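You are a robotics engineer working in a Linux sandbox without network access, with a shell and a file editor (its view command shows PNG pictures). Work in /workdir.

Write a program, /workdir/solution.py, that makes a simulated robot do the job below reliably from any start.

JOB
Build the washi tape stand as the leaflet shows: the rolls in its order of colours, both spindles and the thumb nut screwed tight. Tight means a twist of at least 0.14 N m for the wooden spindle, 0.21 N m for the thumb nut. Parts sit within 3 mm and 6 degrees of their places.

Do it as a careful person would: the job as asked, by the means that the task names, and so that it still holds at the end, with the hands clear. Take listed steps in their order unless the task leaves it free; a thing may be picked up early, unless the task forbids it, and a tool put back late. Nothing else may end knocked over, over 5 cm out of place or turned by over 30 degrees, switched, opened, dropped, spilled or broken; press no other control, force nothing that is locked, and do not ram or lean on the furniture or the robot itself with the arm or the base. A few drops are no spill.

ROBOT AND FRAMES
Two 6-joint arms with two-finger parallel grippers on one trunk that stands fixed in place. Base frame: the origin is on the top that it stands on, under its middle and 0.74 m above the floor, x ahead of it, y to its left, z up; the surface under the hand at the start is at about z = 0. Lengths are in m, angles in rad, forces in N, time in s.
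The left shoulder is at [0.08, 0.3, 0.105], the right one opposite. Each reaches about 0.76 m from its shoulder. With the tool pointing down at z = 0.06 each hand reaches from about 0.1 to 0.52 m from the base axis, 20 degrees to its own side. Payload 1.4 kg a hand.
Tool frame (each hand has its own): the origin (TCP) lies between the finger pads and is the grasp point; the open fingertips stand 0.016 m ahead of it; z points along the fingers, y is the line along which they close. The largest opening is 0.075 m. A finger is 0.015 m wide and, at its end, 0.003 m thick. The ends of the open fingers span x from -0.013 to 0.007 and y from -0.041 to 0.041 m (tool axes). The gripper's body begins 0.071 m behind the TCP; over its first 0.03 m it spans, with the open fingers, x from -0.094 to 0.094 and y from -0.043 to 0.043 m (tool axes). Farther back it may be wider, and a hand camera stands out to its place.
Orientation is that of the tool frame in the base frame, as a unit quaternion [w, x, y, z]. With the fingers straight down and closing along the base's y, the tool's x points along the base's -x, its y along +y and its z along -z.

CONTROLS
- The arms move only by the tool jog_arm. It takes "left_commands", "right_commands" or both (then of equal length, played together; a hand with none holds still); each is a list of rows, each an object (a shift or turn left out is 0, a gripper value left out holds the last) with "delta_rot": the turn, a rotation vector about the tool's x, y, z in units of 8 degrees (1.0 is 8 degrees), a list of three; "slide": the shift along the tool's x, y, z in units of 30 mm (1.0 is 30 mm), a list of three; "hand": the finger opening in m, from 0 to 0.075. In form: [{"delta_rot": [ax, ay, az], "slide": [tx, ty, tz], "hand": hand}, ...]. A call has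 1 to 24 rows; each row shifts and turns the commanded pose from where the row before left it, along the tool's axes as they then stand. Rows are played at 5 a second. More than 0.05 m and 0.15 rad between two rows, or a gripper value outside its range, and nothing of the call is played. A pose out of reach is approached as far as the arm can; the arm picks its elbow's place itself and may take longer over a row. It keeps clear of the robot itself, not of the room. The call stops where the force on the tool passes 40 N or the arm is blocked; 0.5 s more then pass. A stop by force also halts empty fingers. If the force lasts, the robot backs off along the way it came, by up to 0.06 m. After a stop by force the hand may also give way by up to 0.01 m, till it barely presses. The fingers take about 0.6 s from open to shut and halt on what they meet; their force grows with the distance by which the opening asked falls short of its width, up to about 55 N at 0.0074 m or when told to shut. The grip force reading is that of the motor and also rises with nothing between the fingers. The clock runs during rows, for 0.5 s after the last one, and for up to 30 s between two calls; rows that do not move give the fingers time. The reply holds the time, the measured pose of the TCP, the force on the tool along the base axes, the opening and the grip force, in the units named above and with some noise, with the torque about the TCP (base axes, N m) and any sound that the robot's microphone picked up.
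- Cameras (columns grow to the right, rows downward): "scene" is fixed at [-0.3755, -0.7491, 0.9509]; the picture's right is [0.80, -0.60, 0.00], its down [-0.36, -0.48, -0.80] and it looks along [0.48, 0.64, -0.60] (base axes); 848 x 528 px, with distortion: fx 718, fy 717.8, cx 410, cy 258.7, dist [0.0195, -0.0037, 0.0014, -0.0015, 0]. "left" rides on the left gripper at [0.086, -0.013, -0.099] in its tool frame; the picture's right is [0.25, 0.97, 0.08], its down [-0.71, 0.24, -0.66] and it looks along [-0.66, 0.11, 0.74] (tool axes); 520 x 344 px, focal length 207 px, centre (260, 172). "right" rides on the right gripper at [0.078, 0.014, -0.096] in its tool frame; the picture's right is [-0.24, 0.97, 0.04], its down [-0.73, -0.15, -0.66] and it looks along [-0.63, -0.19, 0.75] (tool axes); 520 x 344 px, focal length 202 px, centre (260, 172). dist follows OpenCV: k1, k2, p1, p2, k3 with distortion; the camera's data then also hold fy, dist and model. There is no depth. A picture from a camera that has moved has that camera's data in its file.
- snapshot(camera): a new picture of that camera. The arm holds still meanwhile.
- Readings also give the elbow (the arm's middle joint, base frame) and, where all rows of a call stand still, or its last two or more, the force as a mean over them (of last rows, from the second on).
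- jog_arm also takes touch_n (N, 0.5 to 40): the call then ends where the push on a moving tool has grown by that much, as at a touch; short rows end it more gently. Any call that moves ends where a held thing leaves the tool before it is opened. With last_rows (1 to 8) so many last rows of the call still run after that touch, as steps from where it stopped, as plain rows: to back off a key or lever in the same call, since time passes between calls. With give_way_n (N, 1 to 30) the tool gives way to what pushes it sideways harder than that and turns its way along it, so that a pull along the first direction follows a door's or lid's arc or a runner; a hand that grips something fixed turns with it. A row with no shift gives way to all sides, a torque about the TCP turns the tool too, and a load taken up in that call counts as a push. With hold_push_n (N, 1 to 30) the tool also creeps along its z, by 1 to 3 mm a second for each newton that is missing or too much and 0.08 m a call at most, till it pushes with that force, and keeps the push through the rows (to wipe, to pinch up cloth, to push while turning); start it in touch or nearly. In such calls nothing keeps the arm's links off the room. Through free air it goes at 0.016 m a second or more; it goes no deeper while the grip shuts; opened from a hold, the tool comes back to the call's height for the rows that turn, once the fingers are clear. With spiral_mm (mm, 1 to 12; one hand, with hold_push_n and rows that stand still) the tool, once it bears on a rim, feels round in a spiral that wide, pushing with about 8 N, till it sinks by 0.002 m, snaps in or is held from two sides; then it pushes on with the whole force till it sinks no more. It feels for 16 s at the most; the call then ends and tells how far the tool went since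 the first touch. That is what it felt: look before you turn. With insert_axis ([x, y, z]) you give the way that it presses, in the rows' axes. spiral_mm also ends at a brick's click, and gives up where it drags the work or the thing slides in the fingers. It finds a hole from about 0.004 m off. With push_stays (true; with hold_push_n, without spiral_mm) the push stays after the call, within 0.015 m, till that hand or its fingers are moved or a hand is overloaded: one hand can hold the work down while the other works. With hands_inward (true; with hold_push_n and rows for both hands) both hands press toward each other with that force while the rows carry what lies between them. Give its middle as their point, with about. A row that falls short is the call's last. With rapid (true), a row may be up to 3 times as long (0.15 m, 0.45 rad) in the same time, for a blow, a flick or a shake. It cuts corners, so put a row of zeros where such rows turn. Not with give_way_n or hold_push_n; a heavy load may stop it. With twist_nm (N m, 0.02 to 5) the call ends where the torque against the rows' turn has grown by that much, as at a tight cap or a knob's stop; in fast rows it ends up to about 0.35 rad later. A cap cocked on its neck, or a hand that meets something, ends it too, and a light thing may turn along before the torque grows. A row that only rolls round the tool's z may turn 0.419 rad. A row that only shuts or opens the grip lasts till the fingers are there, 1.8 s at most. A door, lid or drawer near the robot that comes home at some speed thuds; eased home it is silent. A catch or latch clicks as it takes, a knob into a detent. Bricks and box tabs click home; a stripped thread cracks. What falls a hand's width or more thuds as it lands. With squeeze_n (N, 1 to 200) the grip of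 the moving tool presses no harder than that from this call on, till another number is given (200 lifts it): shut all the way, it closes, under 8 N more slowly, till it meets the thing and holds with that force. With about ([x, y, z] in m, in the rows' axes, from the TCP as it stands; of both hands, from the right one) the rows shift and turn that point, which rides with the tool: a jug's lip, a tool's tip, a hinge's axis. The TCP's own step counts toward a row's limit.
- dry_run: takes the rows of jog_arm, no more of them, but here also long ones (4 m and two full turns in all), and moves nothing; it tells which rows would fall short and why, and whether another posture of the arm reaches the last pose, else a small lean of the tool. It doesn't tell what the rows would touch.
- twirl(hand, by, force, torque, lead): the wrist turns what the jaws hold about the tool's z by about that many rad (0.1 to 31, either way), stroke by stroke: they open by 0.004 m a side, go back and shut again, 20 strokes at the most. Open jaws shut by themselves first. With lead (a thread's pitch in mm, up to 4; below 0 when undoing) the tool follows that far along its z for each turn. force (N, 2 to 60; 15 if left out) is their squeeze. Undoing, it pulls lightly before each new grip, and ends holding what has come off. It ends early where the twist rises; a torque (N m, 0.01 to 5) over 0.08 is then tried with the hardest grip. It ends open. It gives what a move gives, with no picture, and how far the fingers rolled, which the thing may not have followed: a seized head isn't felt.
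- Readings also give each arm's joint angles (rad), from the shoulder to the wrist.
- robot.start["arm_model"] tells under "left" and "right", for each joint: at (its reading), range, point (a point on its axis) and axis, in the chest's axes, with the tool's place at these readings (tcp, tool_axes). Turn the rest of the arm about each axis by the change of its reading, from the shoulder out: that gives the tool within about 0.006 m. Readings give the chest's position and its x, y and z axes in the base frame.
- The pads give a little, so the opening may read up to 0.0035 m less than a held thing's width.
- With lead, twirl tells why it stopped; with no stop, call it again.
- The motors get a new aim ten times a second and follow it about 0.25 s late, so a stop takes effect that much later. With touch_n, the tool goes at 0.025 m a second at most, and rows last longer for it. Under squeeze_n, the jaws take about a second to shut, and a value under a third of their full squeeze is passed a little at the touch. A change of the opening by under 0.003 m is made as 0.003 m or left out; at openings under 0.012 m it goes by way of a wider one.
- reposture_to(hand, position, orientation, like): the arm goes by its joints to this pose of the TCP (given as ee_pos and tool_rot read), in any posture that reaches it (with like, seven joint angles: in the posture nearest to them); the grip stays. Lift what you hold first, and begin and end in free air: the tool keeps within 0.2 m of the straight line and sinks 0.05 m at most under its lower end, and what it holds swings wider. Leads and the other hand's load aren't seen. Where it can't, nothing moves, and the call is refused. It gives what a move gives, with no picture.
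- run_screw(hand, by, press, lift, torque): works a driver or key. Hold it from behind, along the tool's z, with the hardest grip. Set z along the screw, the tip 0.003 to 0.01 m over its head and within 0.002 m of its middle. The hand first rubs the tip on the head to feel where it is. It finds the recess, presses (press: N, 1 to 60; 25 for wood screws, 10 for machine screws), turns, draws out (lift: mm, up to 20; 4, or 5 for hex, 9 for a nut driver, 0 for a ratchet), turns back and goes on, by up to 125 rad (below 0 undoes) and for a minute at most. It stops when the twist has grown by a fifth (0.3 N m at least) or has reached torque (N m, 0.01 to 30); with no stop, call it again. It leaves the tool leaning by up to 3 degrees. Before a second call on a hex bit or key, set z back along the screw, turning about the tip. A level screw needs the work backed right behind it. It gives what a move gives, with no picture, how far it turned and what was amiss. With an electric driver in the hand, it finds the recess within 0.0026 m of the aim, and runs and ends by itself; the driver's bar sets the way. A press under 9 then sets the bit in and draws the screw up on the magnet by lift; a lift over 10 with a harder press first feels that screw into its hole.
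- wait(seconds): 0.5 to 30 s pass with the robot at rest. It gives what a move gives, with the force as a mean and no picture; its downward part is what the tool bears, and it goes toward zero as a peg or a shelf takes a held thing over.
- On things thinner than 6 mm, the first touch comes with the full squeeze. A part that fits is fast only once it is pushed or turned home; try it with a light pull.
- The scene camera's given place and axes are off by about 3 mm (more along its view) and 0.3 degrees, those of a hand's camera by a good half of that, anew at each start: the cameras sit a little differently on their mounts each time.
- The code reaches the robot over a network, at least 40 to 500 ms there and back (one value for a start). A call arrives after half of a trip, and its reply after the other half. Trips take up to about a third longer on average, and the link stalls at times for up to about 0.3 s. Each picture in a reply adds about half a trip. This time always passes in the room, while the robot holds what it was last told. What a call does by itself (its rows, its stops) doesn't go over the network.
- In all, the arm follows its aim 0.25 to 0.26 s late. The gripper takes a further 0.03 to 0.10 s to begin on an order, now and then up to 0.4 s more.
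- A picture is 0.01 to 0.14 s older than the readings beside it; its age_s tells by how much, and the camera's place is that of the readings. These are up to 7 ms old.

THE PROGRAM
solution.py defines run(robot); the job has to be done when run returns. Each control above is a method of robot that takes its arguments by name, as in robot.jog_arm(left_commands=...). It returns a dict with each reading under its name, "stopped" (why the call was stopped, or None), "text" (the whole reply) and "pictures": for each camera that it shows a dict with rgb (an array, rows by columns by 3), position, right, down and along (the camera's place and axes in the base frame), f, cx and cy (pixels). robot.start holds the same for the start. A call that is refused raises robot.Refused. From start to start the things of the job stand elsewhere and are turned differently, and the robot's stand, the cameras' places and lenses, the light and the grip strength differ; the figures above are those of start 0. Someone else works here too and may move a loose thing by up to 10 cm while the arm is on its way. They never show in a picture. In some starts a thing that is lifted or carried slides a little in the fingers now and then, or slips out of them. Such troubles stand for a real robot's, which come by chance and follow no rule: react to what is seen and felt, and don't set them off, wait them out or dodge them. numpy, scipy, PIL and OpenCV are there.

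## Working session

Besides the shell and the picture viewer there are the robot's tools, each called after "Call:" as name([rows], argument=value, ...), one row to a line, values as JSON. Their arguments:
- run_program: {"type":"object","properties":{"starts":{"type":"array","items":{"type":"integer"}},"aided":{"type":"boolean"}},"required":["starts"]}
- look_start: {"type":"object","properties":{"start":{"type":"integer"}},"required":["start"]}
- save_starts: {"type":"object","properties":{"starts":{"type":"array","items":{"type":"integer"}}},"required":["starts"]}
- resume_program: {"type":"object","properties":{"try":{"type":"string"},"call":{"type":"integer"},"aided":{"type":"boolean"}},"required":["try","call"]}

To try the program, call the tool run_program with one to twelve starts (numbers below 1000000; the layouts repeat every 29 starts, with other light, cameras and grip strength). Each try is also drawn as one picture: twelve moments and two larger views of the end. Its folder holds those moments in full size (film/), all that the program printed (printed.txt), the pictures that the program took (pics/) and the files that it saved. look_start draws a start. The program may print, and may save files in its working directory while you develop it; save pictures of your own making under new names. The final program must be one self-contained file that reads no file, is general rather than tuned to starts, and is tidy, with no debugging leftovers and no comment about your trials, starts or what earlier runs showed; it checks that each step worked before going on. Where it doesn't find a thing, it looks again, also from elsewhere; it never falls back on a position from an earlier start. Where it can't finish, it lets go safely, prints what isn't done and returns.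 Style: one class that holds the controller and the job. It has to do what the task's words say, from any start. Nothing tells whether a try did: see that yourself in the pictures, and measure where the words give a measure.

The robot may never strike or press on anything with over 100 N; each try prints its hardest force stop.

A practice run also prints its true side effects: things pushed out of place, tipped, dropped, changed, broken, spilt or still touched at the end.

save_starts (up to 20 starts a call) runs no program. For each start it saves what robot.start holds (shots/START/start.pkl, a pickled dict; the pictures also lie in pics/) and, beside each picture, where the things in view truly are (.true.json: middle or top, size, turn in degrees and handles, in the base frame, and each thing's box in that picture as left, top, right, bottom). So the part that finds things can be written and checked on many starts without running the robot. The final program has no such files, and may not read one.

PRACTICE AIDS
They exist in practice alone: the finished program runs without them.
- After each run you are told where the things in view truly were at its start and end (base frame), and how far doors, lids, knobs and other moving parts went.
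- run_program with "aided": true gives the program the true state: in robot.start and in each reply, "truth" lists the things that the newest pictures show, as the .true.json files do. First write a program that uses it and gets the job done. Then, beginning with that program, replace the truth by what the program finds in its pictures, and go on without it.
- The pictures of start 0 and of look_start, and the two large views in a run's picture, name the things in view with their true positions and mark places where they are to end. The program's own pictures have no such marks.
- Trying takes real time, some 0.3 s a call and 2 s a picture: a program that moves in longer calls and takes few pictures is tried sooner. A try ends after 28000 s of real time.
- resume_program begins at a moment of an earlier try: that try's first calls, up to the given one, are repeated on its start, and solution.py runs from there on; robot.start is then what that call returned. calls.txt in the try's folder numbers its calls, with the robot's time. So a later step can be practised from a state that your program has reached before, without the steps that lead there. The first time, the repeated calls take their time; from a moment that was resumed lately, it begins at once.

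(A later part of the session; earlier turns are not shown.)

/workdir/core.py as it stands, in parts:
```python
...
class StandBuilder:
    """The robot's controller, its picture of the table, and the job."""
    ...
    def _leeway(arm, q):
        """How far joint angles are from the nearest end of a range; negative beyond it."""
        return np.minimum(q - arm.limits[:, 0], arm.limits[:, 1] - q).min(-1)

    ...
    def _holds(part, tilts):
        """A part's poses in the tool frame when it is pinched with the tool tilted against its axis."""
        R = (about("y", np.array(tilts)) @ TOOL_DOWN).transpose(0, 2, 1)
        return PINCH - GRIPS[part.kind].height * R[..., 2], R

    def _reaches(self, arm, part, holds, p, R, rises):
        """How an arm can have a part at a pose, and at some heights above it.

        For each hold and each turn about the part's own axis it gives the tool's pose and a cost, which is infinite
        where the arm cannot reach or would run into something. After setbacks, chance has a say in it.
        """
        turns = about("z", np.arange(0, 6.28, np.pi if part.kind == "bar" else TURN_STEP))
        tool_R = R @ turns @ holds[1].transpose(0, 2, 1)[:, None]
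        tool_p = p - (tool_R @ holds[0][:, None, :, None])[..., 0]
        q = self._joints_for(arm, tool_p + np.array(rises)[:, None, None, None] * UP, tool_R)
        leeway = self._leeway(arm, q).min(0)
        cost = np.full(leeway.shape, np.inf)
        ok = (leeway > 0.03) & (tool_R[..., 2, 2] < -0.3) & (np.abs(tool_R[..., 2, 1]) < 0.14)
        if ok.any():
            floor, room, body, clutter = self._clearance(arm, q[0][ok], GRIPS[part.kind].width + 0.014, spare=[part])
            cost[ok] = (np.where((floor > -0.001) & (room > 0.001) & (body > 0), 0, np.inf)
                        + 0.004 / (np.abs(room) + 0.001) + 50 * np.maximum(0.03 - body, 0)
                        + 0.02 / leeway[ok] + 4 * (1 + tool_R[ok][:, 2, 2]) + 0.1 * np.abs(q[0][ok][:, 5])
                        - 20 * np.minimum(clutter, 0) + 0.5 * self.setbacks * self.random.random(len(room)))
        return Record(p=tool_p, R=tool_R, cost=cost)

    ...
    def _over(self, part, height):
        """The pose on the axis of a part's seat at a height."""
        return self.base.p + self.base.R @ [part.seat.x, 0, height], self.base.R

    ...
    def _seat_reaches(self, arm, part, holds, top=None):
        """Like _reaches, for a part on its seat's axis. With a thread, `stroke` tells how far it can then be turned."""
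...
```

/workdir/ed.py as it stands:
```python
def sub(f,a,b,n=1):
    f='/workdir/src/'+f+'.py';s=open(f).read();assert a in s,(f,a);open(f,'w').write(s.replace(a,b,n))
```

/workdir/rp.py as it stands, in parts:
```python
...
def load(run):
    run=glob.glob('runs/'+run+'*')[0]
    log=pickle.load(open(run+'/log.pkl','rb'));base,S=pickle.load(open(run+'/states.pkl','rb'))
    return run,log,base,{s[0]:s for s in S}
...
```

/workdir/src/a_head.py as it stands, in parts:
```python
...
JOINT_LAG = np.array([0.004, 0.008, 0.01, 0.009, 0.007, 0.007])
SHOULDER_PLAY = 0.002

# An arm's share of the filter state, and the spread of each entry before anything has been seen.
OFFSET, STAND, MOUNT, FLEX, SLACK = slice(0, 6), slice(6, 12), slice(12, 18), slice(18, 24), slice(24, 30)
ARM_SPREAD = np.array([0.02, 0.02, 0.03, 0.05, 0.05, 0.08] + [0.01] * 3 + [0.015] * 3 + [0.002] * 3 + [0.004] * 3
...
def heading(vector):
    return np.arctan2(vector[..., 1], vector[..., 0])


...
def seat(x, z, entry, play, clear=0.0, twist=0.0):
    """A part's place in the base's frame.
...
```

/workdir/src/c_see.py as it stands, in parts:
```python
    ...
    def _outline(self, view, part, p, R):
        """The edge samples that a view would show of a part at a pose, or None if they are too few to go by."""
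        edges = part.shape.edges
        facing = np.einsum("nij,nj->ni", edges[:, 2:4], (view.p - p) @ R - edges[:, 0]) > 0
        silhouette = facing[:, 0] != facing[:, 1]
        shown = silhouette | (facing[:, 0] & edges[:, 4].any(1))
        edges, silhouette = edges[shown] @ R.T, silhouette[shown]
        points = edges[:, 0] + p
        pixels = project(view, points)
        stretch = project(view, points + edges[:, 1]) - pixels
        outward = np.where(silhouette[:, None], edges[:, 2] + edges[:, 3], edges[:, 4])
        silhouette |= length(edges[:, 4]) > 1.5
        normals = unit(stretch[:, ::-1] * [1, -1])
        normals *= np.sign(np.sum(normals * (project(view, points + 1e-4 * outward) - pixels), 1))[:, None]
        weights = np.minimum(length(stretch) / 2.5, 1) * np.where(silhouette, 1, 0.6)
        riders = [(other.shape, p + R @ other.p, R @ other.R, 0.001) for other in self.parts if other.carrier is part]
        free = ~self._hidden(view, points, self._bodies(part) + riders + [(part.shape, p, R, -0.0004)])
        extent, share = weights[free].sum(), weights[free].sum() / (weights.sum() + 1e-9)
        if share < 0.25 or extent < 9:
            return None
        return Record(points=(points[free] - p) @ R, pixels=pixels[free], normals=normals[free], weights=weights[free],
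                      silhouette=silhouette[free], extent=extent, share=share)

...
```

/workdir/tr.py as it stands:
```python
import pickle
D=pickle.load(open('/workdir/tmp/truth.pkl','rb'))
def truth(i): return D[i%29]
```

```bash
cd /workdir && cat src/g_*.py src/h_*.py
```

```text
    # ---------------------------------------------------------------- fetching parts

    def _free_poses(self, part):
        """Some poses on bare table where a part could be put down to be taken again."""
        points = TABLE[45:115:4, ::4].reshape(-1, 3)
        edge = cv2.distanceTransform(np.uint8(self.bare), cv2.DIST_L2, 5)[45:115:4, ::4].ravel() * CELL
        reach = np.max([length((points - arm.origin)[:, :2]) for arm in self.arms.values()], 0)
        merit = np.minimum(np.minimum(self._room(points, part), edge), 0.08) - 0.15 * np.maximum(reach - 0.4, 0)
        spots = []
        for k in np.argsort(-merit)[:200]:
            if len(spots) < 10 and all(length(points[k] - spot) > 0.05 for spot in spots):
                spots.append(points[k])
        ways = [(np.eye(3), part.shape.middle[2])]
        if part.kind == "bar" or part.R[2, 2] < 0.7:
            ways += [self._ways_to_rest(part, direction)[-1] for direction in np.arange(0.5, 6.28, np.pi / 3)]
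        for spot in spots:
            for R, height in ways:
                p = spot + height * UP - R @ part.shape.middle
                shadow = (p + part.shape.edges[::7, 0] @ R.T) * [1, 1, 0]
                if self._is_bare(shadow + 0.012 * unit(shadow - spot)).all() and self._room(shadow, part).min() > 0.015:
                    yield p, R

    def _plan(self, part):
        """Choose the arm and the grasp for a part, and where to put it down if no one grasp can take it to its seat."""
        arms, holds = list(self.arms.values()), self._holds(part, TILTS)
        grasps = [self._reaches(arm, part, holds, part.p, part.R, (0, 0.035)) for arm in arms]
        here = np.array([reach.cost.min(1) for reach in grasps])
        there = np.array([self._seat_reaches(arm, part, holds).cost.min(1) for arm in arms])
        stops, onward = [None], [there]
        if (here + there).min() > there.min() + 2:
            stops += self._free_poses(part)
            via = np.array([[self._reaches(arm, part, holds, *stop, (0, 0.035)).cost.min(1) for arm in arms]
                            for stop in stops[1:]]).reshape(-1, *there.shape)
            for _ in range(2):
                onward = [there, *(via + 1.2 + (via + np.min(onward, 0)).min((1, 2), keepdims=True))]
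        total = np.array([reach.cost for reach in grasps]) + np.min(onward, 0)[..., None]
        for best in np.argsort(total, None)[:min(np.isfinite(total).sum(), 60)]:
            a, tilt, turn = np.unravel_index(best, total.shape)
            stop = stops[np.array(onward)[:, a, tilt].argmin()]
            self.say('plan', part.name, arms[a].name, 'cost', total[a, tilt, turn], here.min(), there.min(), 'tilt', np.degrees(TILTS[tilt]), 'via', stop and (stop[0], stop[1][2, 2])) #D
            if self._admits(arms[a], grasps[a].p[tilt, turn], grasps[a].R[tilt, turn]):
                return Record(arm=arms[a], p=grasps[a].p[tilt, turn], R=grasps[a].R[tilt, turn], stop=stop)
        raise RuntimeError(f"no grasp takes the {part.name} to its place")

    def _pick(self, arm, part, p, R):
        """Take a part from the table with the tool at a pose."""
        offset, axes = (p - part.p) @ part.R, part.R.T @ R
        self._make_way_for(arm)
        self._travel(arm, self._joints_for(arm, p + 0.04 * UP, R), GRIPS[part.kind].width + 0.014)
        for rise in (0.012, 0.002):
            self.covariance[part.slot, part.slot] += self._resting_doubt(part.kind, part.R, 0.002, 0.03)
            if self._is_gone(part, self._look(arm, part)):
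                raise RuntimeError(f"the {part.name} is not where it was")
            self._glide(arm, part.p + part.R @ offset + rise * UP, part.R @ axes)
        for _ in range(4):
            tool = self._tool(arm)[0]
            if not self._nudge(arm, tool, part.p + part.R @ offset - tool, (0.0007, 0.0005, 0.0007)):
                break
        self._seize(arm, part)
        arm.held = part
        self._hand_over(part, arm)
        self._add_doubt(part, [0.0005, 0.005, 0.0005, 0.05, 0.01, 0.05])
        self._centre_in_jaws(part)
        self.say('seized', arm.gap * 1e3, part.p * 1e3, arm.force) #D
        self._rise(arm, 0.035)

    def _check_hold(self, arm, least=0.002):
        """Make sure that the jaws still have their part, and see how it sits in them."""
        part = arm.held
        if not self._feels(arm, part):
            raise RuntimeError(f"the {part.name} has slipped out")
        for slide in (least, 0.006, 0.012):
            self._add_doubt(part, [slide, 0.0002, slide, 0.002, 25 * slide, 0.002])
            scores = self._look(arm, part)
            if scores.get(part.name, 1) >= MATCH:
                break
        return scores

    def _set_down(self, arm, p, R):
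        """Put the held part on the table at a pose."""
        part = arm.held
        reach = self._reaches(arm, part, (part.p[None], part.R[None]), p, R, (0.002, 0.025))
        if np.isinf(reach.cost.min()):
            raise RuntimeError(f"the {part.name} cannot be put down there")
        like = reach.R[0, reach.cost.argmin()]
        self._travel(arm, self._joints_for(arm, *self._tool_for(arm, p + 0.025 * UP, R, like)))
        self._check_hold(arm)
        self._glide(arm, *self._tool_for(arm, p + 0.005 * UP, R, like))
        self._glide(arm, *self._tool_for(arm, p - 0.002 * UP, R, like), free=False)
        self._let_go(arm)
        self.say('set down', part.p * 1e3, part.R[:, 2], arm.force) #D
        self._rest(part, np.r_[part.p[:2], p[2]], R, 0.002, 0.03)
        self._rise(arm, 0.04)

    def _fetch(self, part):
        """Get a part into a hand that can take it to its seat, and give that arm."""
        for _ in range(4):
            plan = self._plan(part)
            self._pick(plan.arm, part, plan.p, plan.R)
            if plan.stop is None:
                return plan.arm
            self._set_down(plan.arm, *plan.stop)
        raise RuntimeError(f"the {part.name} gets no nearer to its place")

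    # ---------------------------------------------------------------- mounting parts

    def _over(self, part, height):
        """The pose on the axis of a part's seat at a height."""
        return self.base.p + self.base.R @ [part.seat.x, 0, height], self.base.R

    def _height(self, part):
        return self._frame(part)[0][2]

    def _off_axis(self, part):
        return length(self._frame(part)[0] - self._over(part, self._height(part))[0])

    def _seat_reaches(self, arm, part, holds, top=None):
        """Like _reaches, for a part on its seat's axis. With a thread, `stroke` tells how far it can then be turned."""
        low = max(part.seat.z, 0.03) if part.kind == "roll" else part.seat.z
        reach = self._reaches(arm, part, holds, *self._over(part, low), (0, (top or part.seat.entry + 0.008) - low))
        if part.seat.twist:
            ahead = np.array([np.roll(reach.cost, k, 1) for k in range(17)])
            steps = np.cumprod(np.isfinite(ahead), 0).sum(0) - 1
            reach.stroke = steps * TURN_STEP
            cost = 0.3 * reach.cost + 24 / np.maximum(steps, 1) + 12 * (1 + reach.R[..., 2, 2])
            reach.cost = np.where(steps > 3, cost, np.inf)
        return reach

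    def _line_up(self, arm, like, offset):
        """Bring the held part just above the top of what it goes onto. Tells whether the base was there."""
        part = arm.held
        entry, play = part.seat.entry, part.seat.play
        self._make_way_for(arm)
        self._travel(arm, self._joints_for(arm, *self._tool_for(arm, *self._over(part, entry + 0.014), like)))
        self._add_doubt(self.base, [0.001, 0.001, 0, 0, 0, 0.01])
        if self._is_gone(self.base, self._check_hold(arm), MATCH):
            return False
        p, R = self._over(part, entry + 0.004)
        self._glide(arm, *self._tool_for(arm, p + offset, R, like))
        self._check_hold(arm, 0.0005)
        for _ in range(7):
            point = self._frame(part)[0]
            if not self._nudge(arm, point, self._over(part, entry + 0.003)[0] + offset - point, (play, 0.001, play)):
                break
        self.say('lined up', _, self.where(part)) #D
        return True

    def _push(self, arm, depth, radii=(), turn=0.0):
        """Aim the held part, upright, some way below where it is; on the way rub it round in circles, or turn it."""
        point = self._frame(arm.held)[0]
        p, R = self._tool_for(arm, point, self.base.R, self._tool(arm)[1])
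        radii = np.r_[np.repeat(radii, 7), 0]
        shifts = radii[:, None] * about("z", 0.9 * np.arange(len(radii)))[..., 0] - depth * UP
        turns = about("z", np.linspace(0, turn, len(radii) + 1)[1:])
        self._trace(arm, point + turns @ (p - point) + shifts, turns @ R, free=False)
        sunk = point[2] - self._height(arm.held)
        self.say('push', depth * 1e3, len(radii), turn, 'sunk', sunk * 1e3, self.where(arm.held), arm.force, arm.twist) #D
        return sunk

    def _slide_on(self, arm):
        """Lower the lined-up part onto its seat, working it past whatever it catches on. Tells whether it got there."""
        part = arm.held
        self._nudge(arm, self._frame(part)[0], -0.008 * UP, free=False)
        self.say('first', self.where(part), arm.force) #D
        rubs = 0
        caught = self._height(part) > part.seat.entry - 0.0025
        while self._height(part) > part.seat.clear:
            if caught:
                rubs += 1
                if rubs > (2 if self._height(part) > part.seat.entry - 0.004 else 5):
                    return False
                self._push(arm, 0.0025, (0.0015, 0.0025, 0.0035) if rubs % 2 else (0.003, 0.004, 0.005))
            caught = self._push(arm, 0.006) < 0.003
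        heights = np.arange(part.seat.z - 0.001, max(self._height(part), part.seat.z), 0.002)
        p, R = self._tool_for(arm, self._frame(part)[0] * [1, 1, 0], self.base.R, self._tool(arm)[1])
        room = self._clearance(arm, self._joints_for(arm, p + np.outer(heights, UP), R), arm.gap, spare=[part])[1]
        lowest = heights[np.argmax(room >= min(0.001, room[-1]))] if part.kind == "roll" else heights[0]
        self._glide(arm, p + lowest * UP, R, free=False, pace=0.008)
        self.say('down', lowest * 1e3, self.where(part), arm.force) #D
        for _ in range(3):
            if self._height(part) > lowest + 0.004:
                self._push(arm, 0.006, (0.002,))
        self._check_hold(arm)
        p, R = self._frame(part)
        highest = p[2] + BAR_HALF[0] * abs(R[2, 0]) * (part.kind == "bar")
        self.say('checked', self.where(part), highest * 1e3) #D
        return highest < lowest + 0.007 and self._off_axis(part) < 0.005

    def _start_thread(self, arm, stroke):
        """Turn the lined-up part onto its thread. Tells whether it then holds against a light pull."""
        self._nudge(arm, self._frame(arm.held)[0], -0.007 * UP, free=False)
        self.say('first', self.where(arm.held), arm.force) #D
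        self._push(arm, 0.003, (0.0015, 0.0025, 0.0035))
        self._push(arm, 0.004, (0.002, 0.002, 0), -stroke)
        return self._push(arm, -0.007) > -0.0035

    def _leave_on_seat(self, arm):
        part = arm.held
        self._let_go(arm)
        self._seat(part, part.seat.z + THREAD_LENGTH * bool(part.seat.twist))

    def _lift_off(self, arm):
        """Lift the held part clear of its seat by light pulls, or leave it there if it does not come."""
        while arm.held and self._height(arm.held) < arm.held.seat.entry + 0.005:
            if self._push(arm, -0.007) > -0.003 and self._push(arm, -0.007, (0.0015,)) > -0.003:
                self._leave_on_seat(arm)

    def _put_on(self, part):
        """Fetch a part and leave it on its seat, or on the first turn of its thread."""
        arm = self._fetch(part)
        for attempt in range(10):
            reach = self._seat_reaches(arm, part, (part.p[None], part.R[None]), part.seat.entry)
            if np.isinf(reach.cost.min()):
                raise RuntimeError(f"the {part.name} sits badly in the jaws")
            best = 0, reach.cost.argmin()
            offset = 0.0007 * np.sqrt(max(attempt - 1, 0)) * about("z", 2.4 * attempt)[:, 0]
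            if not self._line_up(arm, reach.R[best], offset):
                self._rise(arm, max(ABOVE_ALL - self._height(part), 0.005))
                self._find_again(self.base)
            elif self._start_thread(arm, reach.stroke[best]) if part.seat.twist else self._slide_on(arm):
                self._leave_on_seat(arm)
            else:
                self._lift_off(arm)
            if not arm.held:
                return
        raise RuntimeError(f"the {part.name} does not go on")

    def _plan_strokes(self, part):
        """Choose the arm, the grasp and the angle of the strokes with which a part is screwed down."""
        holds = self._holds(part, TILTS)
        reaches = [(arm, self._seat_reaches(arm, part, holds, part.seat.z + THREAD_LENGTH)) for arm in self.arms.values()]
        arm, reach = min(reaches, key=lambda pair: pair[1].cost.min() + 2 * (pair[0] is not self.busy))
        if np.isinf(reach.cost.min()):
            raise RuntimeError(f"no hand can turn the {part.name}")
        best = np.unravel_index(reach.cost.argmin(), reach.cost.shape)
        self.say('screw', arm.name, np.degrees(TILTS[best[0]]), np.degrees(reach.stroke[best])) #D
        return Record(arm=arm, part=part, hold=holds[0][best[0]], R=reach.R[best], angle=reach.stroke[best])

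    def _wound(self, stroke):
        """How far through a stroke the hand is."""
        turn = heading(stroke.R[:, 1]) - heading(self._tool(stroke.arm)[1][:, 1])
        return stroke.angle / 2 + wrap(turn - stroke.angle / 2)

    def _stroke_pose(self, stroke, angle):
        R = about("z", -angle) @ stroke.R
        return self._frame(stroke.part)[0] - R @ stroke.hold, R

    def _wind(self, stroke, end, step=0.27, sink=0.0, **options):
        """Swing the hand round a part's axis up to an angle of its stroke."""
        start = self._wound(stroke)
        p, R = self._stroke_pose(stroke, np.linspace(start, end, int(abs(end - start) / step) + 2)[1:])
        self._trace(stroke.arm, p - sink * UP, R, rapid=step > 0.14, free=not sink, **options)

    def _tighten(self, stroke):
        """Lean on a snug part with the hardest grip. Tells whether it bears well over the twist that counts as tight.

        The twist is read with the joints' friction and some noise in it, hence the margins.
        """
        arm, needed, twists = stroke.arm, stroke.part.seat.twist, []
        self._wind(stroke, stroke.angle / 2 - 0.3)
        self._seize(arm, stroke.part, 200)
        for angle in stroke.angle / 2 + np.linspace(-0.25, 0.3, 10):
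            self._wind(stroke, angle, 0.1, 0.002)
            twists.append(arm.twist)
            if twists[-1] > needed + 0.24 or sum(twists[-3:]) / 3 > needed + 0.15:
                self.say('tightened', np.array(twists)) #D
                return True
        self.say('not tightened', np.array(twists)) #D
        return False

    def _screw_down(self, part):
        """Turn a started part stroke by stroke until it is tight."""
        stroke = self._plan_strokes(part)
        arm, opening = stroke.arm, GRIPS[part.kind].width + 0.013
        self._make_way_for(arm)
        angle = self._wound(stroke)
        if length(self._tool(arm)[0] - self._stroke_pose(stroke, angle)[0]) > 0.012 or not -0.4 < angle < stroke.angle + 0.4:
            q = self._joints_for(arm, *self._stroke_pose(stroke, stroke.angle / 2))
            self._travel(arm, self._raised(arm, q, 0.03), opening)
            self._look(arm, part)
            self._glide(arm, *self._stroke_pose(stroke, stroke.angle / 2))
        for _ in range(int(2 * np.pi * (THREAD_LENGTH / THREAD_PITCH + 5) / stroke.angle)):
            self._wind(stroke, 0)
            self._add_doubt(part, [0, 0, 0.0004, 0, 0, 0])
            self._look(arm, part)
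            nearly_down = part.p[2] < part.seat.z + 0.002
            self._seize(arm, part, 28)
            try:
                self._wind(stroke, stroke.angle, 0.13 if nearly_down else 0.27, 0.001, twist_nm=0.18)
                snug = arm.twist > 0.17
            except RuntimeError as e: #D
                self.say('stop', str(e)[26:120]) #D
                snug = True #D
            except RuntimeError:
                snug = True
            part.p[2] = max(part.p[2] - THREAD_PITCH * self._wound(stroke) / (2 * np.pi), part.seat.z)
            self.say('stroke', _, self._wound(stroke), 'z', part.p[2] * 1e3, 'twist', arm.twist, arm.force, self.true(part)) #D
            self._grip(arm, opening)
            if snug:
                tight = self._tighten(stroke)
                self._grip(arm, opening)
                self._add_doubt(self.base, [0.002, 0.002, 0, 0, 0, 0.03])
                if tight and part.p[2] < part.seat.z + 0.003:
                    return
        raise RuntimeError(f"the {part.name} does not get tight")

    # ---------------------------------------------------------------- the job

    def _mount(self, part):
        """Do one step of the leaflet, from whatever state the part is in."""
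        for other in self.parts:
            if (other.carrier is None or other is part) and (other.p is None or other.misses > 1):
                self._find_again(other)
        if part.carrier is not self.base:
            self._put_on(part)
        if part.seat.twist:
            self._screw_down(part)
        arm = self.busy
        self._withdraw(arm)
        if self._is_gone(part, self._look(arm, part)) and part.misses:
            raise RuntimeError(f"the {part.name} is not on its seat")
        self.say('MOUNTED', part.name, part.p * 1e3, self.true(part), self.true(self.base)) #D

    def _recover(self, part):
        """After a setback, get the hands empty and clear, and mark the part to be looked for again."""
        arm = part.carrier if self._is_arm(part.carrier) else self.busy
        if arm.held and self._feels(arm, part):
            self._make_way_for(arm)
            if self.base.p is None:
                self._find_again(self.base)
            if self._off_axis(part) < 0.02:
                self._lift_off(arm)
        if arm.held and self._feels(arm, part):
            for pose in self._free_poses(part):
                if np.isfinite(self._reaches(arm, part, (part.p[None], part.R[None]), *pose, (0.002, 0.025)).cost.min()):
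                    self._set_down(arm, *pose)
                    return
        part.misses = 2
        if arm.held:
            self._let_go(arm)
        else:
            self._grip(arm, max(min(arm.gap, FULL_OPENING), GRIPS[part.kind].width + 0.013))
        self._withdraw(arm)

    def build(self):
        """Do the whole job, and say what is left undone if it cannot be finished."""
        self._survey()
        while self.to_do:
            part = self.to_do[0]
            if not self.setbacks: self.checkpoint(part.name) #D
            try:
                if self.setbacks:
                    self._recover(part)
                self._mount(part)
            except RuntimeError as setback:
                self.say('SETBACK', setback) #D
                self.setbacks += 1
                if self.setbacks > 5:
                    return
            else:
                del self.to_do[0]
                self.setbacks, self.false_alarms = 0, set()
        self._park(self.busy)
        self.say('ALL DONE') #D
```

```bash
cd /workdir && cat g9.py && cat o.sh && ls runs | tail -12 && ./o.sh 020_start138 'plan|screw|SETB|lined|first|push' 60 170
```

```text
# planning feasibility for all layouts, from the truth
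from dev import *
from tr import truth
StandBuilder.say=lambda *a:None;StandBuilder._admits=lambda *a:True
def from_truth(b,T):
    sp=iter(b.to_do[:2])
    for t in T:
        n=t['name'];c=np.array(t['centre']);R=about('z',np.radians(t['yaw']))
        if 'spindle' in n:
            R=R@about('y',np.pi/2);b._rest(next(sp),np.array([c[0],c[1],0.014])-R[:,2]*0.0365,R,0.001,0.02);continue
        for part in b.parts:
            if part.kind==n.split()[-1] and (part.kind!='roll' or part.colour in n): b._rest(part,c*[1,1,0],R,0.0005,0.01)
for i in eval(sys.argv[1]):
    s=pickle.load(open(f'shots/{i}/start.pkl','rb'));b=StandBuilder(Record(start=s,dry=True));from_truth(b,truth(i));b.floor=0
    far=max((p.p+p.shape.edges[:,0]@p.R.T)[:,0].max() for p in b._known_parts());ym=max(p.p[1] for p in b._known_parts())
    b.wall[:]=far+0.015;b.bare=(TABLE[...,0]<far)&(TABLE[...,1]<ym+0.05)&(TABLE[...,1]>ym-0.6)|(b._room(TABLE)<0.014)
    if os.path.exists(f'tmp/b_{i+87}.pkl') and i!=15: c=pickle.load(open(f'tmp/b_{i+87}.pkl','rb'));b.bare=c.bare;b.wall=np.where(c.wall>0.411,c.wall,0.5)
    o=[];t=time.time()
    for part in b.to_do:
        w=part.name[:3]+':';seat=part.seat
        for k in range(4):
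            if part.p is None: break
            try: pl=b._plan(part)
            except RuntimeError: w+='XXX';break
            c=b._clearance(pl.arm,b._joints_for(pl.arm,pl.p,pl.R)[None],GRIPS[part.kind].width+.014,spare=[part])[:,0]*1e3
            if c[2]<25 or c[1]<5: w+='(%d,%d)'%(c[1],min(c[2],99))
            w+=pl.arm.name[0].upper()+'%d'%np.degrees(np.arccos(np.clip(-pl.R[:,2]@part.R[:,2],-1,1))).round()
            if pl.stop is None:
                if seat.twist: w+='s%d'%np.degrees(b._plan_strokes(part).angle)
                break
            b._rest(part,*pl.stop)
        b._seat(part,seat.z)
        if not w.endswith((':L0',':L7',':L14',':R0',':R7',':R14')): o.append(w)
    print(i,*o,flush=True)
#!/bin/bash
# compact print of out.txt
for d in runs/$1*; do echo "== $d"; sed -E 's/ +/ /g; s/\[ /[/g; s/ \]/]/g; s/np\.[a-z0-9]+//g; s/ roll//g' $d/out.txt | grep -E "${2:-.}" | tail -n ${3:-200} | cut -c1-${4:-200}; done
019_start120
019_start124
019_start125
019_start131
019_start133
019_start135
019_start136
019_start138
020_start125
020_start131
020_start133
020_start138
== runs/020_start138
#28 44s plan left spindle right cost 13.40 1.08 5.98 tilt -115.00 via ([0.14 -0.11 0.01] 0.00)
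#46 98s plan left spindle left cost 10.47 0.23 5.92 tilt 45.00 via ([0.14 0.09 0.00] 1.00)
#62 125s plan left spindle left cost 6.33 0.21 5.87 tilt -21.00 via None
#76 143s SETBACK a pose is out of reach
#82 151s plan left spindle left cost 6.45 0.26 5.93 tilt -21.00 via None
#101 170s lined up 6 ([1.2 -0.5 27.5] [0.84 -0.55])
#102 170s first ([1.7 -0.8 25.4] [0.87 -0.57]) [1.6 -2.0 4.8]
#103 175s push 3.00 22 0.00 sunk -0.80 ([-3.4 -0.1 26.2] [-1.3 0.3]) [3.9 -4.3 1.4] -0.03
#104 180s push 4.00 22 -1.31 sunk -0.77 ([-5.6 1.7 26.9] [-1.0 0.9]) [-2.4 1.0 -0.9] 0.02
#105 181s push -7.00 1 0.00 sunk -14.04 ([-8.8 2.4 40.9] [-1.3 0.6]) [-4.7 2.5 -2.1] -0.04
#116 191s lined up 6 ([-1.3 1.8 33.0] [-0.87 0.02])
#117 191s first ([-3.5 3.1 26.7] [-0.70 -0.18]) [-1.8 1.8 -1.9]
#118 196s push 3.00 22 0.00 sunk 1.24 ([-7.2 5.8 25.4] [-1.1 0.3]) [3.6 -3.9 1.8] -0.02
#119 201s push 4.00 22 -1.31 sunk 0.85 ([-9.6 7.3 24.5] [-0.79 0.84]) [-3.3 3.1 -1.5] 0.04
#120 202s push -7.00 1 0.00 sunk -12.24 ([-13.4 6.6 36.8] [-1.0 0.0]) [3.4 -2.3 1.3] -0.01
#131 212s lined up 6 ([1.4 -0.5 29.2] [0.83 -0.78])
#132 213s first ([-0.7 1.1 25.2] [0.79 -0.68]) [-4.5 3.3 -1.2]
#133 218s push 3.00 22 0.00 sunk -0.10 ([-5.3 1.9 25.2] [-1.3 0.3]) [3.5 -3.2 2.3] 0.00
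#134 223s push 4.00 22 -1.31 sunk -0.10 ([-6.4 1.6 25.3] [-0.81 0.59]) [-1.2 1.1 -0.7] 0.05
#135 224s push -7.00 1 0.00 sunk -12.22 ([-8.8 -0.3 37.5] [-1.5 -0.0]) [-2.7 1.3 -1.9] -0.02
#146 233s lined up 6 ([-3.1 -0.0 34.9] [0.51 0.30])
#147 234s first ([-7.5 2.7 30.7] [0.22 0.48]) [-2.7 1.6 -0.8]
#148 239s push 3.00 22 0.00 sunk 3.75 ([-10.3 2.2 26.9] [-0.70 -0.26]) [4.5 -3.5 1.5] -0.03
#149 244s push 4.00 22 -1.31 sunk -2.48 ([-13.0 5.3 29.4] [-1.4 1.1]) [-2.3 1.6 0.2] 0.04
#150 245s push -7.00 1 0.00 sunk -13.30 ([-17.7 5.0 42.6] [-1.6 0.3]) [1.2 0.2 -0.7] -0.07
#161 254s lined up 6 ([1.5 0.1 29.9] [-0.42 0.47])
#162 255s first ([0.7 0.8 26.0] [-0.34 0.55]) [-1.6 1.3 -0.4]
#163 260s push 3.00 22 0.00 sunk 3.82 ([-3.2 -3.1 22.1] [-0.58 -0.92]) [2.0 -2.5 0.8] 0.00
#164 266s push 4.00 22 -1.31 sunk 1.45 ([-2.9 1.7 20.7] [-0.57 0.94]) [-0.9 -2.0 1.0] -0.06
#165 266s push -7.00 1 0.00 sunk -0.47 ([-1.7 0.8 21.2] [0.09 -0.44]) [-2.2 2.3 -4.7] -0.02
#166 267s screw left -14.00 90.00
#171 274s SETBACK a pose is out of reach
```

```bash
cd /workdir && export OMP_NUM_THREADS=1 && python3 - <<'E'
import pickle,numpy as np
from core import *
np.set_printoptions(precision=3,suppress=True,linewidth=200)
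class R: pass
r=R(); r.start=pickle.load(open('shots/22/start.pkl','rb'))
b=StandBuilder(r)
print(b.left)
E
```

```text
namespace(name='left', side=1, limits=array([[-2.583,  3.019],
       [-1.536,  2.059],
       [ 0.035,  3.054],
       [-1.536,  1.536],
       [ 0.035,  3.107],
       [-2.059,  2.059]]), origin=array([0.06 , 0.3  , 0.105]), shoulder=np.float64(0.02000099907295517), upper=np.float64(0.26407699634765613), fore=np.float64(0.25218035212918555), crook=np.float64(0.23992873555612104), wrist=np.float64(0.07397325217887787), tool=array([ 0.044, -0.   ,  0.166]), slot=slice(0, 30, None), q=array([0.011, 0.438, 1.327, 1.382, 1.561, 0.013]), aim=None, moves=array([0., 0., 0., 0., 0., 0.]), lag=array([0.004, 0.008, 0.01 , 0.009, 0.007, 0.007]), play=np.float64(-0.0007515548654297311), gap=0.0751, twist=0.04, held=None, force=array([0.1, 0. , 0. ]))
```

```bash
cd /workdir && export OMP_NUM_THREADS=1 && cat > g11.py <<'E'
import pickle,glob,re,sys,numpy as np
for d in sorted(glob.glob('runs/'+sys.argv[1]+'*')):
    try: log=pickle.load(open(d+'/log.pkl','rb'));base=pickle.load(open(d+'/states.pkl','rb'))[0]
    except Exception as e: continue
    o=[]
    for l in open(d+'/out.txt'):
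        m=re.match(r'#(\d+) \S+ lined up (\d)',l)
        if m:
            n,a,r=log[int(m[1])-base]
            k=int(m[1])-base
            while log[k][0]!='jog_arm': k-=1
            arm='left' if 'left_commands' in log[k][1] else 'right'
            o.append('%.2f:%s'%(log[k][2][arm+'_joint angles'][3]-0.24,m[2]))
    print(d[5:],*o)
E
python3 g11.py 020; python3 g11.py 019
```

```text
020_start125 1.61:2 1.19:6 1.20:2 1.50:2 1.06:5 1.40:1 1.24:2 1.43:2 0.86:1 1.66:4 1.04:0 1.13:6 1.37:5
020_start131 1.53:1 1.50:3 1.39:2 1.20:1 1.79:3 1.33:1 1.69:0 1.33:1 1.58:2 1.34:3 1.50:4 1.44:4 1.50:4
020_start133 1.86:6 1.54:2 1.42:0 1.61:5 1.32:1 1.66:2 1.46:0 1.65:2 1.35:0 1.59:2 1.57:1 1.51:1 1.63:6
020_start138 0.27:6 0.30:6 0.39:6 0.29:6 0.49:6
019_start120
019_start124
019_start125
019_start131
019_start133
019_start135
019_start136
019_start138
```

```bash
cd /workdir && export OMP_NUM_THREADS=1 OPENBLAS_NUM_THREADS=1 && cat ed.py && python3 - <<'E'
from ed import sub
sub('c_see',"""        riders = [(other.shape, p + R @ other.p, R @ other.R, 0.001) for other in self.parts if other.carrier is part]""",
"""        riders = [(other.shape, p + R @ other.p, R @ other.R, 0.001)
                  for other in self.parts if other.carrier is part and other.p is not None]""")
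sub('e_move',"""        leeway = self._leeway(arm, q).min(0)
""","""        leeway = np.minimum(self._leeway(arm, q), q[..., 2] - arm.crook - LEAST_BEND).min(0)
""")
sub('a_head',"""SHOULDER_PLAY = 0.002
""","""SHOULDER_PLAY = 0.002
# With its elbow bent by less than this (rad), an arm cannot make fine moves.
LEAST_BEND = 0.6
""")
E
python3 build.py; (python3 g9.py 'range(0,15)' > tmp/a.txt & python3 g9.py 'range(15,29)' > tmp/b.txt; wait); cat tmp/a.txt tmp/b.txt
```

```text
def sub(f,a,b,n=1):
    f='/workdir/src/'+f+'.py';s=open(f).read();assert a in s,(f,a);open(f,'w').write(s.replace(a,b,n))
unused own in _relative_motion
unused margin in _travel
unused self in _tool_for
unused setback in build
unused name StandBuilder
unused name build
0 lef:L115R52L0s119 rig:R45L7s165 yel:R35 pur:R21 thu:L7s224
1 lef:R45L7s180 rig:L90R45L0s105 gre:(25,11)L0 thu:L0s239
2 lef:R60L7s149 rig:R45L0s135 tea:(25,23)L21 thu:(25,18)L7s224
3 lef:R60L21s165 rig:(2,99)R60L7s194 thu:L0s239
4 lef:(25,6)L60L0s135 rig:L52L0s165 red:(3,27)L0 ora:(4,99)L14 thu:L0s224
5 lef:L45L0s165 rig:(25,16)R100R45L7s180 pin:R21 thu:L0s239
6 lef:R90R45L0s105 rig:R60R21s180 tea:(20,20)L0 ora:L21 pur:(25,20)L7 thu:L0s239
7 lef:L60L0s149 rig:R100L45L0s180 red:L21 yel:(22,22)L0 pin:L35 thu:L0s239
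8 lef:L90R52L0s149 rig:L90L45L7s149 gre:L21 kee:(25,11)L0 thu:L7s239
9 lef:(3,46)L60L0s105 rig:(25,1)R60L7s180 red:L21 gre:L28 thu:L0s239
10 lef:L60L0s105 rig:(22,18)L60L0s180 ora:L35 gre:R28 thu:L0s239
11 lef:L100R45L7s165 rig:R90R45L0s135 blu: gre:L21 thu:L0s224
12 lef:L60L0s165 rig:L90R45L7s135 ora:L21 thu:L0s224
13 lef:(3,99)L100R45L0s180 rig:L100R45L21s165 thu:(25,22)L0s224
14 lef:L90R45L21s149 rig:L60L0s180 tea:R14L7 pur:L28 gre:(25,11)L0 thu:L7s239
15 lef:R52L0s180 rig:L52L0s119 tea:L35 blu:(25,14)L21 thu:L0s239
16 lef:L45L0s119 rig:L60L7s165 bra:L21 red:L35 thu:R0L7s239
17 lef:L60L0s135 rig:(3,99)L52L7s165 thu:L0s239
18 lef:L60L0s165 rig:L115R45L14s149 tea:L21 ora:L28 pur:L21 gre:(25,8)L0 pin:L21 thu:R0L14s194
19 lef:R90R52L0s119 rig:L52L0s180 ora:(25,14)L0 pin:L21 thu:L0s224
20 lef:(25,12)L60L0s180 rig:L100R52R0s165 kee:(25,9)L0 thu:L0s239
21 lef:(2,99)R60R0s119 rig:L100R52L0s180 tea:R21 thu:R7s239
22 lef:L45L28s59 rig:R115L45L21s165 bra:L28 red:XXX tea:R35 ora:XXX yel:L28 gre:L28 kee:L21L21 thu:L35s59
23 lef:L90R45L0s194 rig:L60R0s165 pin:(25,19)R7 thu:L0s224
24 lef:L90R45L0s149 rig:L45L7s165 pin:L21 thu:(25,10)L7s239
25 lef:L90L45L21s180 rig:L52L0s210 red:R28 tea:R0L7 thu:L0s224
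26 lef:L60L0s165 rig:R52L7s180 pur:(25,21)L7 thu:L0s239
27 lef:L100R45L0s149 rig:L115R52L0s165 thu:
28 lef:L45R0s149 rig:L52L0s180 gre:L21 thu:
```

```bash
cd /workdir && export OMP_NUM_THREADS=1 OPENBLAS_NUM_THREADS=1 && cat > g12.py <<'E'
import sys; sys.argv=['', '[]']
exec(open('g9.py').read())
i=22
s=pickle.load(open(f'shots/{i}/start.pkl','rb'))
n,b=pickle.load(open('runs/020_start138/ck_28.pkl','rb'))
for part in b.parts: part.shape=SHAPES[part.kind]
print(b.base.p,np.degrees(heading(b.base.R[:,0])),b.wall[::15])
for LB in (0.3,0.4,0.5,0.6):
  core.LEAST_BEND=LB
  print('LB',LB)
  for part in [b.to_do[k] for k in (0,1,2,3,9,11,12)]:
    for arm in b.arms.values():
        r=b._seat_reaches(arm,part,b._holds(part,TILTS))
        print(' ',part.name,arm.name,*['%d:%.1f%s'%(round(np.degrees(t)),c.min(),'/%d'%np.degrees(r.stroke[k,c.argmin()]) if part.seat.twist else '') for k,(t,c) in enumerate(zip(TILTS,r.cost)) if np.isfinite(c.min())])
E
python3 g12.py
```

```text
[0.44 0.02 0.  ] 177.04991737839626 [0.55 0.55 0.65 0.68 0.68 0.53 0.53 0.53 0.53 0.52 0.52 0.51 0.55 0.55 0.55 0.55 0.55 0.55]
LB 0.3
  left spindle left -21:7.0/59 -28:6.5/74 -35:8.6/59
  left spindle right
  right spindle left 0:4.7/90 -7:5.2/74 -14:4.9/90 -21:3.4/165 -28:4.2/149 -35:5.0/149 -45:6.4/149 -52:7.6/149 -60:9.3/149
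  right spindle right -14:6.7/59 -21:4.0/135 -28:4.6/135 -35:5.4/135 -45:6.8/135 -52:8.0/135 -60:9.5/135
  brass tube left 14:0.9 21:1.0 -21:0.7 28:1.1 -28:0.9 35:1.3 -35:1.1 45:1.8 -45:1.6 52:2.2 -52:1.9 60:2.8 -60:2.4
  brass tube right 21:1.2 28:1.2 -28:0.9 35:1.3 -35:1.1 45:1.8 -45:1.6 52:2.5 -52:1.9 -60:2.4
  red roll left -21:1.1 28:1.8
  red roll right -52:3.3
  green roll left -21:0.6 28:1.8 -28:0.7 35:1.8 -35:1.0 45:2.0 -45:1.5 -52:2.0 -60:2.7
  green roll right -28:0.8 35:1.5 -35:1.0 -45:1.5 -52:2.0 -60:2.6 -70:3.2
  keeper bar left -14:0.5 -21:0.6 -28:0.8 -35:1.0 -45:1.5
  keeper bar right -28:0.8 -35:1.1 -45:1.5 -52:1.9 -60:2.5 -70:3.1
  thumb nut left -14:4.6/90 -21:3.7/135 -28:4.3/135 -35:5.2/135 -45:6.6/135 -52:7.9/135 -60:10.7/90 -70:12.8/90
  thumb nut right -21:7.0/59 -28:5.1/105 -35:5.5/119 -45:7.0/119 -52:8.2/119 -60:12.7/59 -70:14.8/59
LB 0.4
  left spindle left -21:7.2/59 -28:6.6/74 -35:8.6/59
  left spindle right
  right spindle left 0:4.7/90 -7:5.2/74 -14:4.9/90 -21:3.4/165 -28:4.2/149 -35:5.0/149 -45:6.4/149 -52:7.6/149 -60:9.3/149
  right spindle right -14:6.7/59 -21:4.0/135 -28:4.6/135 -35:5.4/135 -45:6.8/135 -52:8.0/135 -60:9.5/135
  brass tube left 14:0.9 21:1.0 -21:0.7 28:1.1 -28:0.9 35:1.3 -35:1.1 45:1.8 -45:1.6 52:2.2 -52:1.9 60:2.8 -60:2.4
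  brass tube right 21:1.2 28:1.2 -28:0.9 35:1.3 -35:1.1 45:1.8 -45:1.6 52:2.5 -52:1.9 -60:2.4
  red roll left -21:1.3 28:1.8
  red roll right -52:3.8
  green roll left -21:0.7 28:1.8 -28:0.7 35:1.8 -35:1.0 45:2.0 -45:1.5 -52:2.0 -60:2.7
  green roll right -28:0.9 35:1.7 -35:1.0 -45:1.6 -52:2.0 -60:2.6 -70:3.2
  keeper bar left -14:0.7 -21:0.6 -28:0.8 -35:1.0 -45:1.5
  keeper bar right -28:0.9 -35:1.1 -45:1.5 -52:1.9 -60:2.5 -70:3.1
  thumb nut left -14:5.4/74 -21:3.7/135 -28:4.3/135 -35:5.2/135 -45:6.6/135 -52:7.9/135 -60:10.7/90 -70:12.8/90
  thumb nut right -28:5.7/90 -35:5.5/119 -45:7.0/119 -52:8.2/119 -60:12.7/59 -70:14.8/59
LB 0.5
  left spindle left -28:7.7/59 -35:8.7/59
  left spindle right
  right spindle left 0:5.2/74 -7:5.2/74 -14:4.9/90 -21:3.4/165 -28:4.2/149 -35:5.0/149 -45:6.4/149 -52:7.6/149 -60:9.3/149
  right spindle right -14:6.7/59 -21:4.0/135 -28:4.6/135 -35:5.4/135 -45:6.8/135 -52:8.0/135 -60:9.5/135
  brass tube left 14:0.9 21:1.0 -21:0.8 28:1.1 -28:0.9 35:1.3 -35:1.1 45:1.8 -45:1.6 52:2.2 -52:1.9 60:2.8 -60:2.4
  brass tube right 21:1.2 28:1.2 -28:1.0 35:1.3 -35:1.1 45:1.8 -45:1.6 52:2.5 -52:1.9 -60:2.4
  red roll left 28:1.8
  red roll right
  green roll left 28:1.8 -28:0.7 35:1.8 -35:1.0 45:2.0 -45:1.5 -52:2.0 -60:2.7
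  green roll right -28:1.4 -35:1.0 -45:1.6 -52:2.0 -60:2.7 -70:3.3
  keeper bar left -21:0.6 -28:0.8 -35:1.0 -45:1.5
  keeper bar right -28:0.9 -35:1.1 -45:1.5 -52:1.9 -60:2.5 -70:3.1
  thumb nut left -21:4.4/105 -28:4.3/135 -35:5.2/135 -45:6.6/135 -52:7.9/135 -60:10.7/90 -70:12.8/90
  thumb nut right -28:5.7/90 -35:5.9/105 -45:7.0/119 -52:8.2/119 -60:12.7/59 -70:14.8/59
LB 0.6
  left spindle left -28:7.7/59 -35:8.7/59
  left spindle right
  right spindle left 0:6.3/59 -7:5.2/74 -14:4.9/90 -21:3.4/165 -28:4.2/149 -35:5.0/149 -45:6.4/149 -52:7.6/149 -60:9.3/149
  right spindle right -21:4.3/119 -28:4.6/135 -35:5.4/135 -45:6.8/135 -52:8.0/135 -60:9.5/135
  brass tube left 14:0.9 21:1.0 -21:1.0 28:1.1 -28:0.9 35:1.3 -35:1.1 45:1.8 -45:1.6 52:2.2 -52:1.9 60:2.8 -60:2.4
  brass tube right 28:1.2 -28:1.1 35:1.4 -35:1.2 45:1.8 -45:1.6 52:2.5 -52:1.9 -60:2.4
  red roll left 28:1.8
  red roll right
  green roll left 28:1.8 -28:0.8 35:1.8 -35:1.0 45:2.0 -45:1.5 -52:2.0 -60:2.7
  green roll right -35:1.1 -45:1.6 -52:2.0 -60:2.7 -70:3.3
  keeper bar left -21:0.7 -28:0.8 -35:1.0 -45:1.5
  keeper bar right -35:1.1 -45:1.5 -52:1.9 -60:2.5 -70:3.1
  thumb nut left -21:5.1/90 -28:4.7/119 -35:5.2/135 -45:6.7/135 -52:7.9/135 -60:10.7/90 -70:12.8/90
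  thumb nut right -28:7.7/59 -35:6.5/90 -45:7.0/119 -52:8.2/119 -60:12.7/59 -70:14.8/59
```

View /workdir/runs/020_start138/film.png

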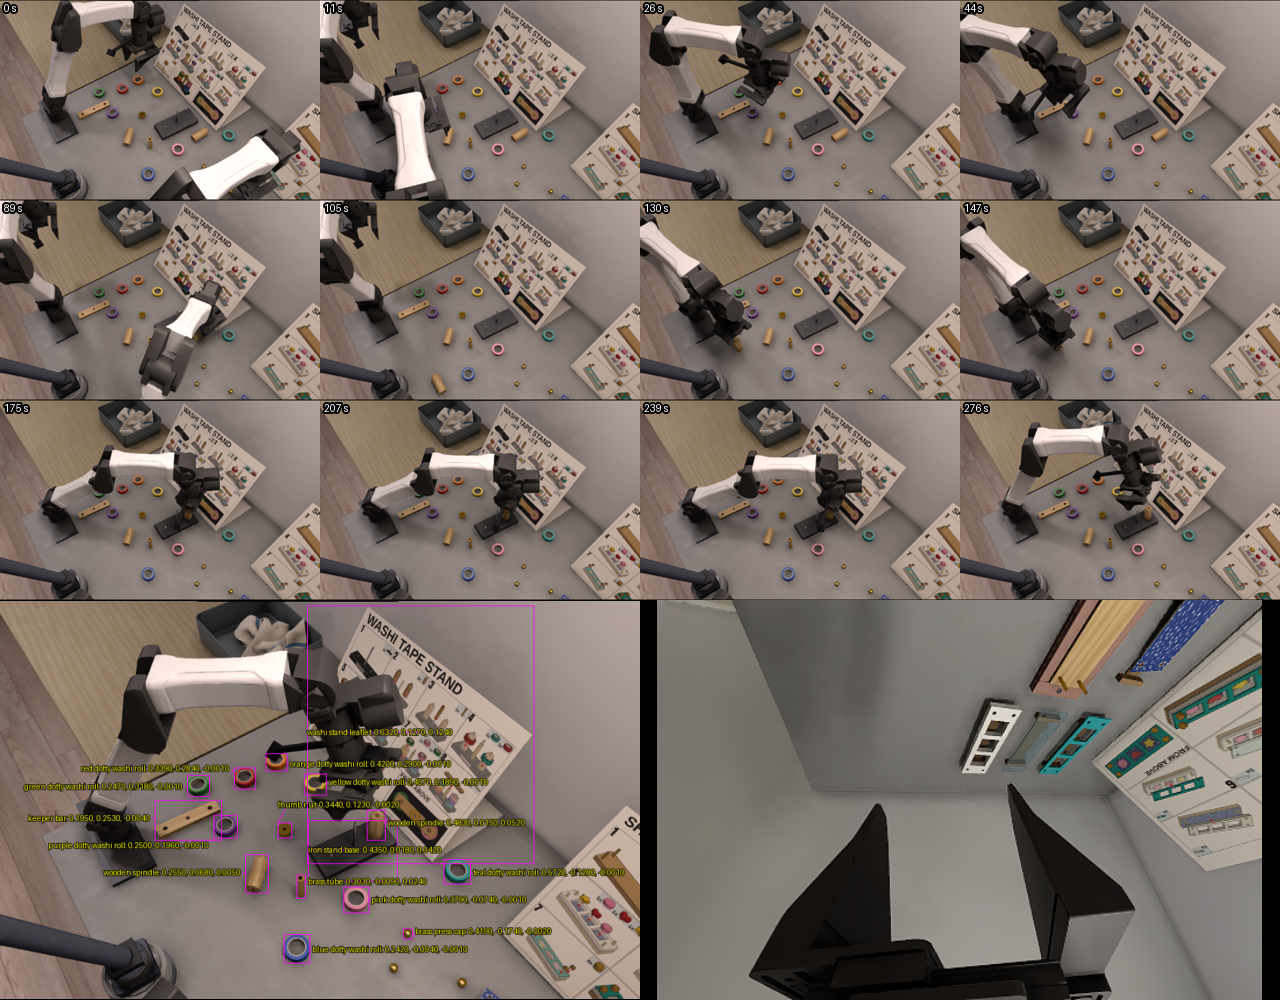

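```bash
cd /workdir && export OMP_NUM_THREADS=1 OPENBLAS_NUM_THREADS=1 && python3 - <<'E'
from ed import sub
sub('h_mount','''        low = max(part.seat.z, 0.03) if part.kind == "roll" else part.seat.z
        reach = self._reaches(arm, part, holds, *self._over(part, low), (0, (top or part.seat.entry + 0.008) - low))
        if part.seat.twist:
''','''        def down_to(height):
            return self._reaches(arm, part, holds, *self._over(part, height), (0, (top or part.seat.entry + 0.008) - height))

        if part.kind == "roll":
            # A roll slides the last bit by itself; a longer one only where the hand has no room farther down.
            reach = down_to(max(part.seat.z, 0.03))
            reach.cost = np.minimum(reach.cost, down_to(max(part.seat.z, 0.048)).cost + 4)
            return reach
        reach = down_to(part.seat.z)
        if part.seat.twist:
''')
sub('a_head','LEAST_BEND = 0.6','LEAST_BEND = 0.55')
E
python3 build.py; python3 g9.py '[22,0,16,18]'
```

```text
unused own in _relative_motion
unused margin in _travel
unused self in _tool_for
unused setback in build
unused name StandBuilder
unused name build
22 lef:L45L28s59 rig:R115L45L21s165 bra:L28 red:L28 tea:R35 ora:L28 yel:L28 gre:L28 kee:L21L21 thu:L28s59
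0 lef:L115R52L0s119 rig:R45L7s165 yel:R35 pur:R21 thu:L7s224
16 lef:L45L0s119 rig:L60L7s165 red:L35 thu:R0L7s239
18 lef:L60L0s165 rig:L115R45L14s149 tea:L21 ora:L28 gre:(25,8)L0 thu:R0L14s194
```

```bash
cd /workdir && cat mv.py; ./o.sh 020_start133 'stop|SETB|find|caught' 40 200; python3 mv.py 020_start133 pink;  python3 mv.py 020_start133 spindle | head -20
```

```text
"""true movements of things over a run: mv.py run [key]"""
import pickle,sys,glob,numpy as np
for run in sorted(glob.glob('runs/'+sys.argv[1]+'*')):
    log=pickle.load(open(run+'/log.pkl','rb'));base=pickle.load(open(run+'/states.pkl','rb'))[0];seen={};o=[]
    for n,(_,_,r) in enumerate(log):
        for t in r.get('truth') or []:
            if sys.argv[2] not in t['name']: continue
            c=np.array(t['centre'])*1e3;L=seen.setdefault(t['name'],[])
            if all(np.abs(c-x).max()>1.5 for x in L): L.append(c);o.append('#%d %s %d/%d'%(n+base,c.round().astype(int).tolist(),t['yaw'],t['tilt']))
    print(run[-3:],' '.join(o[:int(sys.argv[3]) if len(sys.argv)>3 else 12]))
== runs/020_start133
#28 48s find base 13 1.17 [311.4 229.8 0.0] [0.00 -0.00 1.00]
#28 48s find teal 13 0.52 [144.0 458.7 -0.0] [0.00 -0.00 1.00]
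#28 48s find keeper bar 13 1.70 [212.1 307.4 0.0] [0.00 0.00 1.00]
#28 48s find left spindle 13 0.78 [445.5 335.6 14.0] [-1.00 0.09 0.00]
#28 48s find right spindle 13 0.47 [444.5 274.7 14.0] [-1.00 -0.03 0.00]
#28 48s find brass tube 13 1.74 [137.0 147.8 -0.0] [-0.00 -0.00 1.00]
#28 48s find thumb nut 13 1.35 [423.3 155.2 0.0] [-0.00 -0.00 1.00]
#55 121s find right spindle 26 1.49 [445.9 272.1 14.0] [-1.00 -0.05 0.00]
TEXT 180 ['stopped in row 3 (left hand): the torque grew by the amount asked; the commanded pose is now the measured one']
#180 341s stop stopped in row 3 (left hand): the torque grew by the amount asked; the commanded pose is now t
#195 358s SETBACK the right spindle is not where it was
#205 372s find right spindle 4 1.41 [448.1 272.2 14.0] [-1.00 -0.05 0.00]
TEXT 308 ['stopped in row 3 (left hand): the torque grew by the amount asked; the commanded pose is now the measured one']
#308 571s stop stopped in row 3 (left hand): the torque grew by the amount asked; the commanded pose is now t
#516 788s SETBACK the pink is not where it was
#526 803s find pink 4 1.53 [414.6 -49.8 -0.0] [-0.00 -0.00 1.00]
#528 807s caught up pink [-13.7 -7.5 0.0] -0.00 0.07 0.80
TEXT 644 ['stopped in row 9 (left hand): the torque grew by the amount asked; the commanded pose is now the measured one']
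#644 986s stop stopped in row 9 (left hand): the torque grew by the amount asked; the commanded pose is now t
133 #0 [411, -39, 1] -41/0 #12 [183, -274, -2] -92/0 #536 [413, -38, 1] -41/0 #537 [417, -38, 34] -40/0 #538 [319, 184, 108] 3/1 #540 [319, 186, 95] 4/1 #542 [321, 186, 95] 4/0 #543 [323, 185, 87] 4/1 #544 [322, 185, 80] 4/0 #545 [321, 185, 76] 4/1 #546 [321, 185, 64] 5/0
133 #0 [404, 341, 7] 176/90 #0 [404, 276, 7] -176/90 #66 [402, 341, 40] -10/90 #67 [136, 47, 56] 30/1 #69 [137, 44, 34] 30/1 #70 [137, 43, 30] 31/0 #84 [137, 43, 61] 31/0 #85 [364, 279, 202] -138/13 #86 [301, 276, 72] -138/0 #88 [300, 278, 61] -138/1 #91 [302, 278, 60] -138/1 #92 [302, 280, 60] -138/1
```

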